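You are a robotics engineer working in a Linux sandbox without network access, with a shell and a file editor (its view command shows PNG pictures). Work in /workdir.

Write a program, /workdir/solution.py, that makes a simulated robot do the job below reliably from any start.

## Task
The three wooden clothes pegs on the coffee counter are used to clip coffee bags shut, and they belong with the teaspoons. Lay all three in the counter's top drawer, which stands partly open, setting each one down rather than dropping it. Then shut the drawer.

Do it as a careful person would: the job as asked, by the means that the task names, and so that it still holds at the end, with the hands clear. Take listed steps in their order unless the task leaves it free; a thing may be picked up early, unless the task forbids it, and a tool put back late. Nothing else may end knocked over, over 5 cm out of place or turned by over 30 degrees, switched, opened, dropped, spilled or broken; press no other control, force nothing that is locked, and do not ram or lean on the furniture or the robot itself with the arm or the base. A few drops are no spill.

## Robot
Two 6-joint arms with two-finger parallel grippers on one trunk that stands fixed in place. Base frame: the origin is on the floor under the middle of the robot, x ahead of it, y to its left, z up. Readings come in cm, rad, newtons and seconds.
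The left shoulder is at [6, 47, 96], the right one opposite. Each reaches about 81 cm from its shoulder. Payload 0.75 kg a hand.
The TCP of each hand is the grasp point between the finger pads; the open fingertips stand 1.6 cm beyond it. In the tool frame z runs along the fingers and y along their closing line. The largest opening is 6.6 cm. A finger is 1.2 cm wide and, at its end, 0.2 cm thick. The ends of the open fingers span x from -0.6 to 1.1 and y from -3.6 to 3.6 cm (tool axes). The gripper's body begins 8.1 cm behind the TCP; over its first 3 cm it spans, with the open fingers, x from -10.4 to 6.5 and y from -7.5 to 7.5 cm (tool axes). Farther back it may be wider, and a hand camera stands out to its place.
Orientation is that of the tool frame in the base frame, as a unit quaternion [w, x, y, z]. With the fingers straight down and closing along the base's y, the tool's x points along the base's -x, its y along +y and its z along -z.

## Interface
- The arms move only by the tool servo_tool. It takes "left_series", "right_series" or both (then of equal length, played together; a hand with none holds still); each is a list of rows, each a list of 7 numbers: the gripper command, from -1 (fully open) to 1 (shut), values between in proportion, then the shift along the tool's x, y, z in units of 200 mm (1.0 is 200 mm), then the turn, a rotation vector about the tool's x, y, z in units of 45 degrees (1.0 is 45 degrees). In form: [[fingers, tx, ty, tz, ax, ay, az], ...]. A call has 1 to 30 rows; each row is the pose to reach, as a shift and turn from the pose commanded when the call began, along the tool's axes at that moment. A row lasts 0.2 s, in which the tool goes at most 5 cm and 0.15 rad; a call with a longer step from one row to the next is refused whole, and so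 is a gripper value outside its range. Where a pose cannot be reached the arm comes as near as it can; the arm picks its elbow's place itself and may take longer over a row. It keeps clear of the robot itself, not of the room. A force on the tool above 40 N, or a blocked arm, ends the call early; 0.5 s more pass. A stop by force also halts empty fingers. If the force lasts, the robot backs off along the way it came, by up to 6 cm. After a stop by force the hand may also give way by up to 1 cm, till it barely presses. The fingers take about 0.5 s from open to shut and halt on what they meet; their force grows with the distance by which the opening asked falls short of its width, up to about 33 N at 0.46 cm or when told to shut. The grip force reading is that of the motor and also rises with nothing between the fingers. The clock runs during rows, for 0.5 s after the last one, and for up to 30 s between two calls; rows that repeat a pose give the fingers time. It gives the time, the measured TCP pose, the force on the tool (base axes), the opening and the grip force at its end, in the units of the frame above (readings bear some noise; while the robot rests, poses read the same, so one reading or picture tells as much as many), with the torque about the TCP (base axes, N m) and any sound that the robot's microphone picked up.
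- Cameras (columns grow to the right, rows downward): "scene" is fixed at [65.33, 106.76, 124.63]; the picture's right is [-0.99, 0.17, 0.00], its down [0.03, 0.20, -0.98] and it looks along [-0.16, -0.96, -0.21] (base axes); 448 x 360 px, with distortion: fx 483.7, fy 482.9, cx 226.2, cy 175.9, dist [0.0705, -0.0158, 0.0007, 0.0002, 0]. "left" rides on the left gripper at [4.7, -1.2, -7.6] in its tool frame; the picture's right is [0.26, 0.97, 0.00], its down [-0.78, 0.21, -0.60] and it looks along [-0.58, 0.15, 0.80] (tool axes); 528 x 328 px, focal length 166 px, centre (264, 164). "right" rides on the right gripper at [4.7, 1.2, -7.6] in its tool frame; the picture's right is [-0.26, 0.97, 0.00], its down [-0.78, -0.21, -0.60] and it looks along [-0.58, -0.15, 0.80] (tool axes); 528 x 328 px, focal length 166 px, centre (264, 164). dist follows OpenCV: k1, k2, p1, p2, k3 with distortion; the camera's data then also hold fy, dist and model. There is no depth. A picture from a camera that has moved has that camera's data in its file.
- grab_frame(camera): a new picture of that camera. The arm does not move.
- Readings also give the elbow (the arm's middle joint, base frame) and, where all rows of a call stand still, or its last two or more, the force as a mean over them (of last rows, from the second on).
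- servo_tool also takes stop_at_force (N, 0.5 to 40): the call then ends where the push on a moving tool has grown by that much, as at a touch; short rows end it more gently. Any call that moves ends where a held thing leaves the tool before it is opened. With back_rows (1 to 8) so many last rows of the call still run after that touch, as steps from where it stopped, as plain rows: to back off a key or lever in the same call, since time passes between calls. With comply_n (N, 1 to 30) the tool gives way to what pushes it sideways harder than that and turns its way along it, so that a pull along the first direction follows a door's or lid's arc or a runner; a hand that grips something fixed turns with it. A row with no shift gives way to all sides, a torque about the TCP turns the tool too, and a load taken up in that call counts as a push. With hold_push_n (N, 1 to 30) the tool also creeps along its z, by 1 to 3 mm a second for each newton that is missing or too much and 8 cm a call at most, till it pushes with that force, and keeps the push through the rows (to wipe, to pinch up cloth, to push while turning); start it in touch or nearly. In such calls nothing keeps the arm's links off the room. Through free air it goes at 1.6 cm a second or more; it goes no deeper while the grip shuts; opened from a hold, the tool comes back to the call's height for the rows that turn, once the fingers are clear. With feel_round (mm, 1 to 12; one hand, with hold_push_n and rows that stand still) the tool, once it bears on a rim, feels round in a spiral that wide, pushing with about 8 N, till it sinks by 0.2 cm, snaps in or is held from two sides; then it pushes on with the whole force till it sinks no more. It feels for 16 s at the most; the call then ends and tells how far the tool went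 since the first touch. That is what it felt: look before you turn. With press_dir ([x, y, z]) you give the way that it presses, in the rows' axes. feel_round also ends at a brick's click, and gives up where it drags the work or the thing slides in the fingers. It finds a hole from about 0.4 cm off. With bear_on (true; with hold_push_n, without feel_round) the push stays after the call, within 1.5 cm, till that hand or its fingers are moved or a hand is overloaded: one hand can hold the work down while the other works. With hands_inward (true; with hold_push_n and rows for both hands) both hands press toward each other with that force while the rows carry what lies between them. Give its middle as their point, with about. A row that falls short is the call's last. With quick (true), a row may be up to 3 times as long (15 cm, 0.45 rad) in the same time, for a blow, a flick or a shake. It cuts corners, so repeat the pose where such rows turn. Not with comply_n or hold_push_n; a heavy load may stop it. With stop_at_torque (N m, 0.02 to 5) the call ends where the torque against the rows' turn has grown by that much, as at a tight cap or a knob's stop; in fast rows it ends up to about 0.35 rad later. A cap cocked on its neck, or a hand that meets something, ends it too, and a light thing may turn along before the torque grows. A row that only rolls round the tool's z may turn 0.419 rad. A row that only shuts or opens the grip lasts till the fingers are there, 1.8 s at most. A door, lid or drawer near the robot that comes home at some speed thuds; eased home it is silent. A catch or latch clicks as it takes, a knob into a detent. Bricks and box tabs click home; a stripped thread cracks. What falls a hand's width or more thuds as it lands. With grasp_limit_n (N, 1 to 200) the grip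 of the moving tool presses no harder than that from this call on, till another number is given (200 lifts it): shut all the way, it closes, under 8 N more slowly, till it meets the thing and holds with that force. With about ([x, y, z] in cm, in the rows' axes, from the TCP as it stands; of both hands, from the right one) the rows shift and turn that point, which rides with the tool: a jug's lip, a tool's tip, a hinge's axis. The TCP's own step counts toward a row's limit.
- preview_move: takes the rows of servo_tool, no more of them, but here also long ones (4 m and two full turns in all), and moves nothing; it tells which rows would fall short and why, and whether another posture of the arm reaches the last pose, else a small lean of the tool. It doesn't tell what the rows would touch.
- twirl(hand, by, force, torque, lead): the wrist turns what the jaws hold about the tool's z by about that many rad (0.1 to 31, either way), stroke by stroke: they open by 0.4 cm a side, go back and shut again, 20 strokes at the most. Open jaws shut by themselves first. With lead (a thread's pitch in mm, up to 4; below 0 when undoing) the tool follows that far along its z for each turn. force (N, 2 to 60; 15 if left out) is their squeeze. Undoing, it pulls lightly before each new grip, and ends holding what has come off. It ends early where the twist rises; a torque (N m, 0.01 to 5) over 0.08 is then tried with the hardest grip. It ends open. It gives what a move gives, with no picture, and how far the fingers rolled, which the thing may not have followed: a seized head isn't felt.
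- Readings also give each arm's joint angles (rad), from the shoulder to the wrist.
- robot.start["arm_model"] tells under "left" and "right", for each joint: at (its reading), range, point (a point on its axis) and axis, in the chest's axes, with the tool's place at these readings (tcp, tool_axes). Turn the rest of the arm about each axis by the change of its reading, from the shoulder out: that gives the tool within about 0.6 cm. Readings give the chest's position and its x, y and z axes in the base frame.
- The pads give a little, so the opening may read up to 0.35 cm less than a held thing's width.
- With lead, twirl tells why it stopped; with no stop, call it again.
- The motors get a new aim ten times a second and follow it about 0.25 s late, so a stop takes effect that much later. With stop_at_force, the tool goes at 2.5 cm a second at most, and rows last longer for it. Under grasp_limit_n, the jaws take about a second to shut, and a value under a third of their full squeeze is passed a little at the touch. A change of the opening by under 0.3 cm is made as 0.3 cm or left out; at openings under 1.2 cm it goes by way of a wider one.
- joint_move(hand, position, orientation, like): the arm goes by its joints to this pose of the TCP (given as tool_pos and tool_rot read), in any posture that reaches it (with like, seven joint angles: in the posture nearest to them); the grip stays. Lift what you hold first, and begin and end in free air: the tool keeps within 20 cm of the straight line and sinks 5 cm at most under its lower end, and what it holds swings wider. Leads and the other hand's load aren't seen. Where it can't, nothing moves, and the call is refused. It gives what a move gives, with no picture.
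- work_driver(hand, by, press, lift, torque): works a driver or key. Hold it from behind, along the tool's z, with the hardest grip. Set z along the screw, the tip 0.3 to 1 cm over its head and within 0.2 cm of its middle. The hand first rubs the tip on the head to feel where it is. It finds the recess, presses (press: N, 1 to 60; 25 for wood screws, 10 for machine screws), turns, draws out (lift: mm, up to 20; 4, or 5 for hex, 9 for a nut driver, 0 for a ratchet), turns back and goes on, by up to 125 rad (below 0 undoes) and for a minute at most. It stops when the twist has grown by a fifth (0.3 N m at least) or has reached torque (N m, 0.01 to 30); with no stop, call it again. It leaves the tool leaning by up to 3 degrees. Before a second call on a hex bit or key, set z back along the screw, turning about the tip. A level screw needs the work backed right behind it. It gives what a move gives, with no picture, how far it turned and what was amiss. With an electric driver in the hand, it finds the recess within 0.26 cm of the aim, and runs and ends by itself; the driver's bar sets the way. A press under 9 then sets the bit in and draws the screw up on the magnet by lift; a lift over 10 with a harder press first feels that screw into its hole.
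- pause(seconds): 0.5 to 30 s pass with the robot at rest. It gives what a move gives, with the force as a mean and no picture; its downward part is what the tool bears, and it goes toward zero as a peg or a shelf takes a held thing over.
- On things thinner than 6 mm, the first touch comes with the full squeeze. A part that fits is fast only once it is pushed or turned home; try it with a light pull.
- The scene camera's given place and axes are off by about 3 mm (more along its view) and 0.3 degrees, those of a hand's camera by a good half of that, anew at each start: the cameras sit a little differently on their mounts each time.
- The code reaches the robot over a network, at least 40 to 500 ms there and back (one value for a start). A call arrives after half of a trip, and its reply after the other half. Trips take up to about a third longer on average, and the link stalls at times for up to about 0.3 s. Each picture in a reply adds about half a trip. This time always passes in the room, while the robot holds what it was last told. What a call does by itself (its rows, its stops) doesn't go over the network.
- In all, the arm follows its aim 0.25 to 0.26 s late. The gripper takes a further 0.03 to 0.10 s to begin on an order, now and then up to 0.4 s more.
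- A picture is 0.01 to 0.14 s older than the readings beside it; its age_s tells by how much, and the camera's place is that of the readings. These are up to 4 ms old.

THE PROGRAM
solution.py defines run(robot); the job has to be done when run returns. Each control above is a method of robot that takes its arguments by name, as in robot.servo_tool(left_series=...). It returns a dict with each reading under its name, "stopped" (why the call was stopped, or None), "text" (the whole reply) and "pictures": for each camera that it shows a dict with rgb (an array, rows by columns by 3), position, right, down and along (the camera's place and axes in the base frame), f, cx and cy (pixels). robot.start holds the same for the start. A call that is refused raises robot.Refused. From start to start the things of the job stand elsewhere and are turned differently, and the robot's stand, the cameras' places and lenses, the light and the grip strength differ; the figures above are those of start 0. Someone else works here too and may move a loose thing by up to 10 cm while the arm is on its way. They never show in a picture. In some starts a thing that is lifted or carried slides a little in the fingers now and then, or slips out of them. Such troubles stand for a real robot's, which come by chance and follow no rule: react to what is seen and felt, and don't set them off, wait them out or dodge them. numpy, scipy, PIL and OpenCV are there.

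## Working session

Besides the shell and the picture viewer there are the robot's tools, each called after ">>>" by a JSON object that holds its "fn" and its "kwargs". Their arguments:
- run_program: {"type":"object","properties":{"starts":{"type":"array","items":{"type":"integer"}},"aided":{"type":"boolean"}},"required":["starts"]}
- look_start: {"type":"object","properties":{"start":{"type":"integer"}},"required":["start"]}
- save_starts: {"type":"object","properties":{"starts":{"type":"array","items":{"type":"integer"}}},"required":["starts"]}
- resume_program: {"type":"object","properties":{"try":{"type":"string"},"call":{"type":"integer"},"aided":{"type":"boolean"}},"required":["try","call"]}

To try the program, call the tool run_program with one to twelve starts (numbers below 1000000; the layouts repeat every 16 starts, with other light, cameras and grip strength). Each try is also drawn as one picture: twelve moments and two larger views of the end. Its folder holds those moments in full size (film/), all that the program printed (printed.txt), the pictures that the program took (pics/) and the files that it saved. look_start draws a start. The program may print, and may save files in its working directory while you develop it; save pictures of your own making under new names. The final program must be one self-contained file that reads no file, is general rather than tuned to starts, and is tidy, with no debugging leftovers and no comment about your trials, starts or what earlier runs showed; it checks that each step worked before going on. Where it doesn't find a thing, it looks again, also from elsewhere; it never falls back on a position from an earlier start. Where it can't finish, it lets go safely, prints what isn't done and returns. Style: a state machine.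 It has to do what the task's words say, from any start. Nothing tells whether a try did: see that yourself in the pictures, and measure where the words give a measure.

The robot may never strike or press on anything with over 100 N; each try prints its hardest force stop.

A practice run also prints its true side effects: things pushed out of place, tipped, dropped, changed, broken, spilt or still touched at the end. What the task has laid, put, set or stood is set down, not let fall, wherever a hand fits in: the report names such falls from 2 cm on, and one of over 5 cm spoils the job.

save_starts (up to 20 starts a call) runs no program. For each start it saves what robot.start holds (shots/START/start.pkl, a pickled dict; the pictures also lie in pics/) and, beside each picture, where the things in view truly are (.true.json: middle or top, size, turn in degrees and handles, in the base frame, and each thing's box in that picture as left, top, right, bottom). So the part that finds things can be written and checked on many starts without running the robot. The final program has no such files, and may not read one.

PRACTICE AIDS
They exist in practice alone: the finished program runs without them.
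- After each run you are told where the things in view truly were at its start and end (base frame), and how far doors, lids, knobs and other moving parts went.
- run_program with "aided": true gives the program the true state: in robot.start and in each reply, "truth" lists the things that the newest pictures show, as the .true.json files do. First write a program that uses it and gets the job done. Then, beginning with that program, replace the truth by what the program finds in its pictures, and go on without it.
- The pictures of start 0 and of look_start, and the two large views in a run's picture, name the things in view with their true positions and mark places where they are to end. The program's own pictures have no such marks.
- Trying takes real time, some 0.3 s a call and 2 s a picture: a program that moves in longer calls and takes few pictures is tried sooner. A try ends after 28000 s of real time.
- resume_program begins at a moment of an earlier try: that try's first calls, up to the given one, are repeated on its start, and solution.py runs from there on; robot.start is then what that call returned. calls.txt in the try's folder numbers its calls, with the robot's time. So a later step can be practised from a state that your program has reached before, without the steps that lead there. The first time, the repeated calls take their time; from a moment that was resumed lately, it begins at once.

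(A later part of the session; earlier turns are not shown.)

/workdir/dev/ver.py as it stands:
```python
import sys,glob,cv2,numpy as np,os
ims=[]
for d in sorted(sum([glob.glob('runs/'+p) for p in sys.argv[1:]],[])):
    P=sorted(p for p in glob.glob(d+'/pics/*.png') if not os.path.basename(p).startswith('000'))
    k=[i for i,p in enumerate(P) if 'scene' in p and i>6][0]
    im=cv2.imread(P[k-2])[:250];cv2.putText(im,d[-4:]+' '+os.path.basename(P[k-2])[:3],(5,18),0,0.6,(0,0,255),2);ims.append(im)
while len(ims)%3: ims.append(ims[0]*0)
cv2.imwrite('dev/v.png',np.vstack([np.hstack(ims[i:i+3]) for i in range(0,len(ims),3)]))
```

```bash
cd /workdir && cmp solution.py dev/sol.py && wc solution.py && python dev/ver.py '035_*'
```

```text
 1072  6986 54874 solution.py
```

>>> {"fn": "run_program", "kwargs": {"starts": [2016,2017,2018,2019,2020,2021,2022,2023]}}

```text
start 2016: the program ran to its end; ended at 135 s after 69 calls; force stops 0; side effects: none; picture: runs/036_start2016/film.png
truly, at the start (base frame, cm): clothes peg middle [43.6, -22.8, 92.5], turned 38.0 degrees; clothes peg middle [63.1, -29.8, 92.5], turned -128.0 degrees; clothes peg middle [56.3, -35.4, 92.5], turned -88.0 degrees; cup unit top drawer middle [56.5, -12.6, 76.1], slid to 20.0 (shut 0.0, open 45.0); teaspoon middle [45.5, -18.6, 76.1], turned -45.0 degrees; teaspoon middle [49.7, -14.4, 76.1], turned -45.0 degrees; teaspoon middle [54.0, -10.1, 76.1], turned -45.0 degrees
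truly, at the end (base frame, cm): cup unit top drawer middle [70.6, -26.8, 76.1], slid to 0.0 (shut 0.0, open 45.0)
truly, parts that move: cup unit top drawer slides from 0 (shut) to 450 (open) mm: 200 at the start, 0 to 200 on the way, 0 at the end; cup unit middle drawer slides from 0 (shut) to 450 (open) mm: 0 at the start, 0 to 0 on the way, 0 at the end
The three pegs lie in the drawer, and it is shut.

start 2017: the program ran to its end; ended at 156 s after 82 calls; force stops 0; side effects: none; picture: runs/036_start2017/film.png
truly, at the start (base frame, cm): clothes peg middle [52.4, -23.2, 92.5], turned -49.0 degrees; clothes peg middle [62.9, -23.2, 92.5], turned -38.0 degrees; clothes peg middle [65.4, -33.6, 92.5], turned 160.0 degrees; cup unit top drawer middle [53.9, -14.0, 76.1], slid to 20.0 (shut 0.0, open 45.0); teaspoon middle [50.3, -2.0, 76.1], turned 0.0 degrees; teaspoon middle [50.3, -8.0, 76.1], turned 0.0 degrees; round tray middle [66.5, 14.0, 93.0], turned 0.0 degrees; teaspoon middle [50.3, -14.0, 76.1], turned 0.0 degrees; coffee cup middle [70.9, 13.1, 97.0], turned 60.0 degrees; coffee cup middle [69.7, 20.6, 97.0], turned 20.0 degrees
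truly, at the end (base frame, cm): clothes peg middle [59.5, -8.8, 75.9], turned 91.0 degrees; cup unit top drawer middle [73.9, -14.0, 76.1], slid to 0.0 (shut 0.0, open 45.0)
truly, parts that move: cup unit top drawer slides from 0 (shut) to 450 (open) mm: 200 at the start, 0 to 200.2 on the way, 0 at the end; cup unit middle drawer slides from 0 (shut) to 450 (open) mm: 0 at the start, 0 to 0 on the way, 0 at the end
The three pegs lie in the drawer, and it is shut.

start 2018: the program ran to its end; ended at 157 s after 85 calls; force stops 0; side effects: none; picture: runs/036_start2018/film.png
truly, at the start (base frame, cm): clothes peg middle [50.6, -28.8, 92.5], turned -123.0 degrees; clothes peg middle [68.4, -29.9, 92.5], turned 38.0 degrees; clothes peg middle [55.7, -18.6, 92.5], turned -62.0 degrees; cup unit top drawer middle [48.9, -9.0, 76.1], slid to 20.0 (shut 0.0, open 45.0); coffee cup middle [64.7, 25.6, 97.0], turned 20.0 degrees; teaspoon middle [45.3, -21.0, 76.1], turned 0.0 degrees; teaspoon middle [45.3, -15.0, 76.1], turned 0.0 degrees; round tray middle [61.5, 19.0, 93.0], turned 0.0 degrees; teaspoon middle [45.3, -9.0, 76.1], turned 0.0 degrees; coffee cup middle [65.9, 18.1, 97.0], turned 60.0 degrees; teaspoon middle [45.3, -3.0, 76.1], turned 0.0 degrees
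truly, at the end (base frame, cm): cup unit top drawer middle [68.9, -9.0, 76.1], slid to 0.0 (shut 0.0, open 45.0); coffee cup middle [64.7, 25.6, 97.0], turned 20.0 degrees
truly, parts that move: cup unit top drawer slides from 0 (shut) to 450 (open) mm: 200 at the start, 0 to 201.6 on the way, 0 at the end; cup unit middle drawer slides from 0 (shut) to 450 (open) mm: 0 at the start, 0 to 0 on the way, 0 at the end
The three pegs lie in the drawer, and it is shut.

start 2019: the program ran to its end; ended at 132 s after 71 calls; force stops 0; side effects: none; picture: runs/036_start2019/film.png
truly, at the start (base frame, cm): clothes peg middle [56.5, -26.6, 92.5], turned 86.0 degrees; cup unit top drawer top [60.3, -14.0, 75.4], turned -90.0 degrees; clothes peg middle [62.3, -33.2, 92.5], turned -70.0 degrees; clothes peg middle [64.5, -24.9, 92.5], turned 9.0 degrees; cup unit top drawer middle [53.9, -14.0, 76.1], slid to 20.0 (shut 0.0, open 45.0); teaspoon middle [50.3, -26.0, 76.1], turned 0.0 degrees; teaspoon middle [50.3, -20.0, 76.1], turned 0.0 degrees; teaspoon middle [50.3, -2.0, 76.1], turned 0.0 degrees; teaspoon middle [50.3, -8.0, 76.1], turned 0.0 degrees; teaspoon middle [50.3, -14.0, 76.1], turned 0.0 degrees; round tray middle [66.5, 14.0, 93.0], turned 0.0 degrees; coffee cup middle [70.9, 13.1, 97.0], turned 60.0 degrees; coffee cup middle [69.7, 20.6, 97.0], turned 20.0 degrees
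truly, at the end (base frame, cm): clothes peg middle [59.6, -10.2, 75.9], turned 91.0 degrees; clothes peg middle [58.7, -28.1, 75.9], turned 90.0 degrees; cup unit top drawer middle [73.9, -14.0, 76.1], slid to 0.0 (shut 0.0, open 45.0)
truly, parts that move: cup unit top drawer slides from 0 (shut) to 450 (open) mm: 200 at the start, 0 to 200 on the way, 0 at the end; cup unit middle drawer slides from 0 (shut) to 450 (open) mm: 0 at the start, 0 to 0 on the way, 0 at the end
The three pegs lie in the drawer, and it is shut.

start 2020: the program ran to its end; ended at 140 s after 78 calls; force stops 0; side effects: none; picture: runs/036_start2020/film.png
truly, at the start (base frame, cm): clothes peg middle [53.9, 30.4, 92.5], turned 94.0 degrees; cup unit top drawer top [55.3, 51.0, 75.4], turned -90.0 degrees; clothes peg middle [70.8, 38.3, 92.5], turned -116.0 degrees; clothes peg middle [57.8, 41.1, 92.5], turned -129.0 degrees; cup unit top drawer middle [48.9, 51.0, 76.1], slid to 20.0 (shut 0.0, open 45.0); teaspoon middle [45.3, 39.0, 76.1], turned 0.0 degrees; teaspoon middle [45.3, 45.0, 76.1], turned 0.0 degrees; teaspoon middle [45.3, 51.0, 76.1], turned 0.0 degrees; teaspoon middle [45.3, 57.0, 76.1], turned 0.0 degrees; teaspoon middle [45.3, 63.0, 76.1], turned 0.0 degrees
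truly, at the end (base frame, cm): cup unit top drawer middle [68.9, 51.0, 76.1], slid to 0.0 (shut 0.0, open 45.0)
truly, parts that move: cup unit top drawer slides from 0 (shut) to 450 (open) mm: 200 at the start, 0 to 200 on the way, 0 at the end; cup unit middle drawer slides from 0 (shut) to 450 (open) mm: 0 at the start, 0 to 0 on the way, 0 at the end; coffee cupboard door turns from 0 (shut) to 100 (open) degrees: 0 at the start, 0 to 0 on the way, 0 at the end
The three pegs lie in the drawer, and it is shut.

start 2021: the program ran to its end; ended at 191 s after 106 calls; force stops 0; side effects: none; picture: runs/036_start2021/film.png
truly, at the start (base frame, cm): clothes peg middle [52.4, -28.9, 92.5], turned 171.0 degrees; clothes peg middle [70.2, -20.9, 92.5], turned -69.0 degrees; clothes peg middle [63.5, -22.1, 92.5], turned -12.0 degrees; cup unit top drawer middle [48.9, -9.0, 76.1], slid to 20.0 (shut 0.0, open 45.0); teaspoon middle [45.3, 3.0, 76.1], turned 0.0 degrees; teaspoon middle [45.3, -3.0, 76.1], turned 0.0 degrees; teaspoon middle [45.3, -9.0, 76.1], turned 0.0 degrees; round tray middle [61.5, 19.0, 93.0], turned 0.0 degrees; coffee cup middle [65.9, 18.1, 97.0], turned 60.0 degrees; teaspoon middle [45.3, -15.0, 76.1], turned 0.0 degrees; coffee cup middle [64.7, 25.6, 97.0], turned 20.0 degrees; teaspoon middle [45.3, -21.0, 76.1], turned 0.0 degrees
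truly, at the end (base frame, cm): cup unit top drawer middle [68.9, -9.0, 76.1], slid to 0.0 (shut 0.0, open 45.0); coffee machine long key middle [72.6, 43.3, 118.2], slid to -0.0 (shut 0.0, open 0.3); coffee cup middle [64.7, 25.6, 97.0], turned 20.0 degrees
truly, parts that move: cup unit top drawer slides from 0 (shut) to 450 (open) mm: 200 at the start, 0 to 203.2 on the way, 0 at the end; coffee machine long key slides from 0 (shut) to 3 (open) mm: -0 at the start, -0 to -0 on the way, -0 at the end; cup unit middle drawer slides from 0 (shut) to 450 (open) mm: 0 at the start, 0 to 0 on the way, 0 at the end
The three pegs lie in the drawer, and it is shut.

start 2022: the program ran to its end; ended at 230 s after 132 calls; force stops 0; side effects: none; picture: runs/036_start2022/film.png
truly, at the start (base frame, cm): clothes peg middle [49.6, -19.4, 92.5], turned 169.0 degrees; clothes peg middle [61.8, -14.3, 92.5], turned -99.0 degrees; clothes peg middle [56.9, -10.2, 92.5], turned 67.0 degrees; cup unit top drawer middle [48.9, 1.0, 76.1], slid to 20.0 (shut 0.0, open 45.0); teaspoon middle [45.3, 7.0, 76.1], turned 0.0 degrees; teaspoon middle [45.3, 13.0, 76.1], turned 0.0 degrees; teaspoon middle [45.3, 1.0, 76.1], turned 0.0 degrees; teaspoon middle [45.3, -11.0, 76.1], turned 0.0 degrees; teaspoon middle [45.3, -5.0, 76.1], turned 0.0 degrees; round tray middle [61.5, 29.0, 93.0], turned 0.0 degrees; coffee cup middle [65.9, 28.1, 97.0], turned 60.0 degrees
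truly, at the end (base frame, cm): clothes peg middle [54.8, 5.2, 75.9], turned -88.0 degrees; cup unit top drawer middle [68.9, 1.0, 76.1], slid to 0.0 (shut 0.0, open 45.0); coffee cup middle [64.7, 35.6, 97.0], turned 20.0 degrees; round tray middle [61.5, 29.0, 93.0], turned 0.0 degrees; coffee cup middle [65.9, 28.1, 97.0], turned 60.0 degrees
truly, parts that move: cup unit top drawer slides from 0 (shut) to 450 (open) mm: 200 at the start, 0 to 200.3 on the way, 0 at the end; cup unit middle drawer slides from 0 (shut) to 450 (open) mm: 0 at the start, 0 to 0 on the way, 0 at the end; coffee machine long key slides from 0 (shut) to 3 (open) mm: -0 at the start, -0 to -0 on the way, -0 at the end
The three pegs lie in the drawer, and it is shut.

start 2023: the program ran to its end; ended at 188 s after 89 calls; force stops 0; side effects: none; picture: runs/036_start2023/film.png
truly, at the start (base frame, cm): clothes peg middle [65.4, 38.7, 92.5], turned 74.0 degrees; cup unit top drawer top [55.3, 51.0, 75.4], turned -90.0 degrees; clothes peg middle [72.2, 45.5, 92.5], turned 106.0 degrees; clothes peg middle [55.7, 40.0, 92.5], turned 175.0 degrees; cup unit top drawer middle [48.9, 51.0, 76.1], slid to 20.0 (shut 0.0, open 45.0)
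truly, at the end (base frame, cm): cup unit top drawer middle [68.9, 51.0, 76.1], slid to 0.0 (shut 0.0, open 45.0)
truly, parts that move: cup unit top drawer slides from 0 (shut) to 450 (open) mm: 200 at the start, 0 to 202.5 on the way, 0 at the end; cup unit middle drawer slides from 0 (shut) to 450 (open) mm: 0 at the start, 0 to 0 on the way, 0 at the end; coffee cupboard door turns from 0 (shut) to 100 (open) degrees: 0 at the start, 0 to 0 on the way, 0 at the end
The three pegs lie in the drawer, and it is shut.
```

```bash
cd /workdir && cp dev/v.png dev/v035.png && python dev/ver.py '036_*' && cp dev/v.png dev/v036.png && cat dev/ver.py && for d in runs/036_*; do echo == $d; cat $d/printed.txt; done
```

```text
import sys,glob,cv2,numpy as np,os
ims=[]
for d in sorted(sum([glob.glob('runs/'+p) for p in sys.argv[1:]],[])):
    P=sorted(p for p in glob.glob(d+'/pics/*.png') if not os.path.basename(p).startswith('000'))
    k=[i for i,p in enumerate(P) if 'scene' in p and i>6][0]
    im=cv2.imread(P[k-2])[:250];cv2.putText(im,d[-4:]+' '+os.path.basename(P[k-2])[:3],(5,18),0,0.6,(0,0,255),2);ims.append(im)
while len(ims)%3: ims.append(ims[0]*0)
cv2.imwrite('dev/v.png',np.vstack([np.hstack(ims[i:i+3]) for i in range(0,len(ims),3)]))
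== runs/036_start2016
The three pegs lie in the drawer, and it is shut.
== runs/036_start2017
The three pegs lie in the drawer, and it is shut.
== runs/036_start2018
The three pegs lie in the drawer, and it is shut.
== runs/036_start2019
The three pegs lie in the drawer, and it is shut.
== runs/036_start2020
The three pegs lie in the drawer, and it is shut.
== runs/036_start2021
The three pegs lie in the drawer, and it is shut.
== runs/036_start2022
The three pegs lie in the drawer, and it is shut.
== runs/036_start2023
The three pegs lie in the drawer, and it is shut.
```

View /workdir/dev/v035.png

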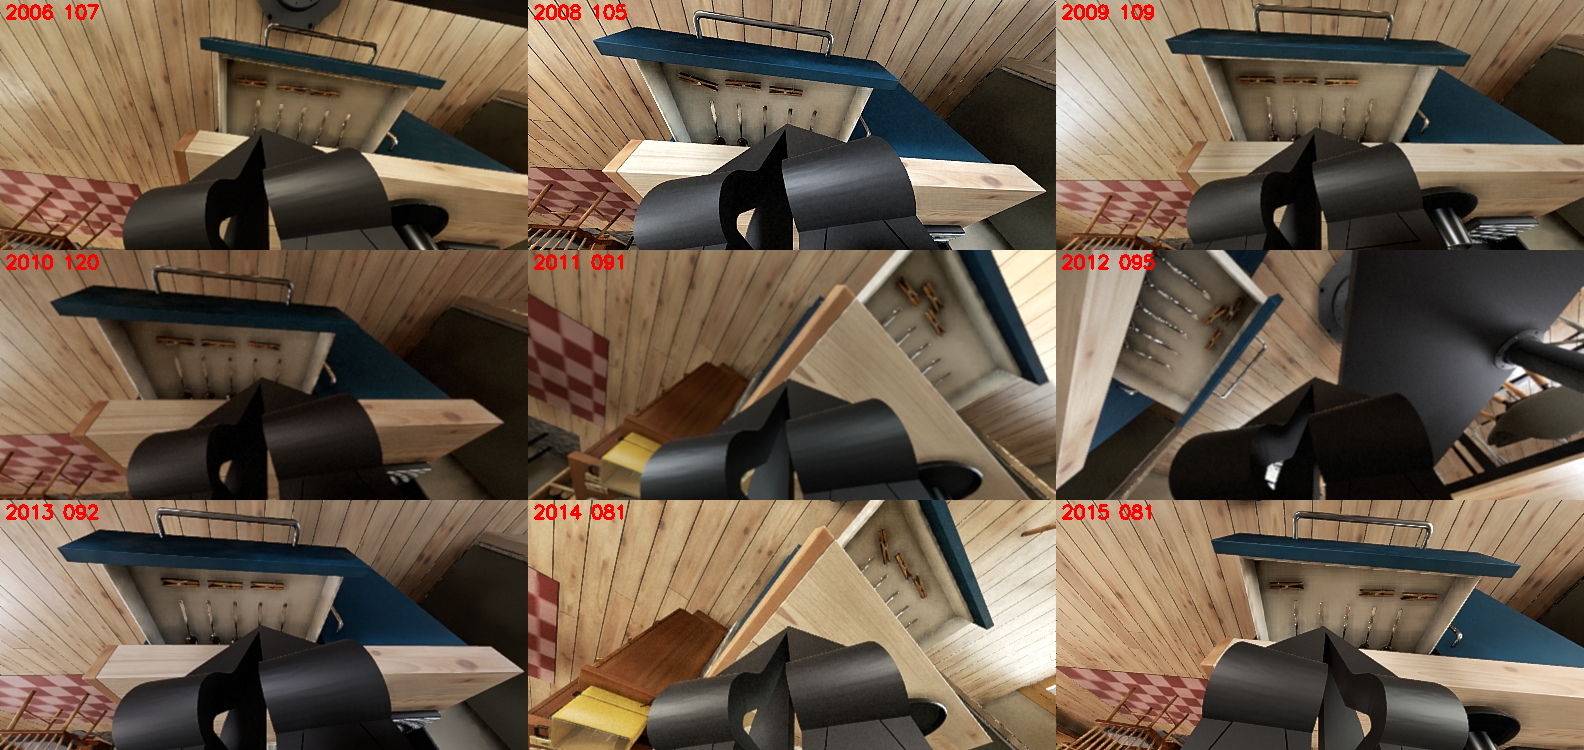

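View /workdir/dev/v036.png

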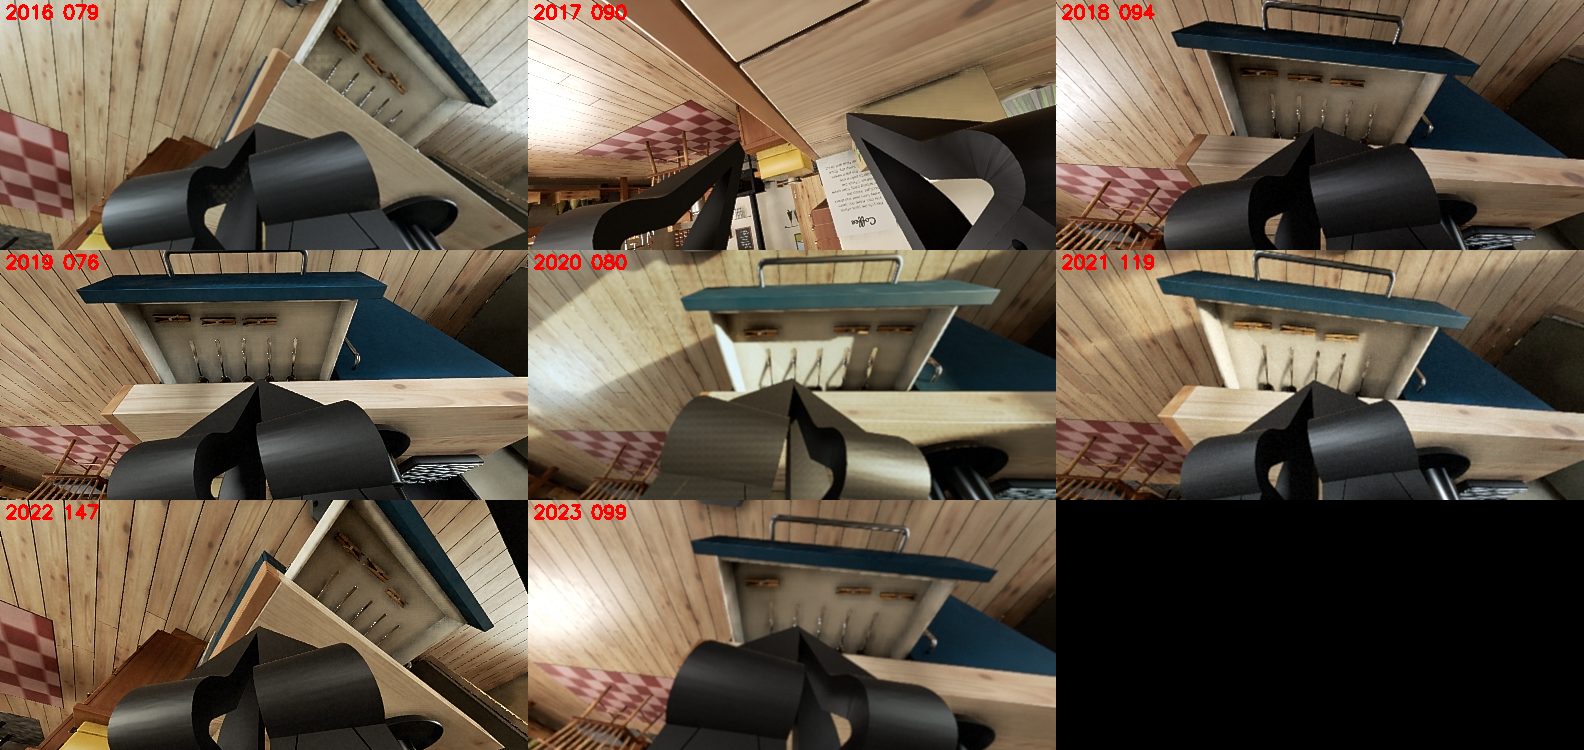

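```bash
cd /workdir && ls runs/036_start2017/pics/*.png | tail -14; python - <<'E'
import glob,cv2,numpy as np,os
P=sorted(p for p in glob.glob('runs/036_start2017/pics/*right.png'))[-6:]
ims=[]
for p in P:
    im=cv2.imread(p);cv2.putText(im,os.path.basename(p),(5,18),0,0.6,(0,0,255),2);ims.append(im)
cv2.imwrite('dev/w.png',np.vstack([np.hstack(ims[i:i+3]) for i in range(0,6,3)]))
E
```

```text
runs/036_start2017/pics/031_right.png
runs/036_start2017/pics/033_right.png
runs/036_start2017/pics/049_right.png
runs/036_start2017/pics/054_right.png
runs/036_start2017/pics/056_right.png
runs/036_start2017/pics/073_right.png
runs/036_start2017/pics/079_right.png
runs/036_start2017/pics/081_right.png
runs/036_start2017/pics/083_right.png
runs/036_start2017/pics/086_right.png
runs/036_start2017/pics/088_right.png
runs/036_start2017/pics/090_right.png
runs/036_start2017/pics/103_right.png
runs/036_start2017/pics/104_scene.png
```

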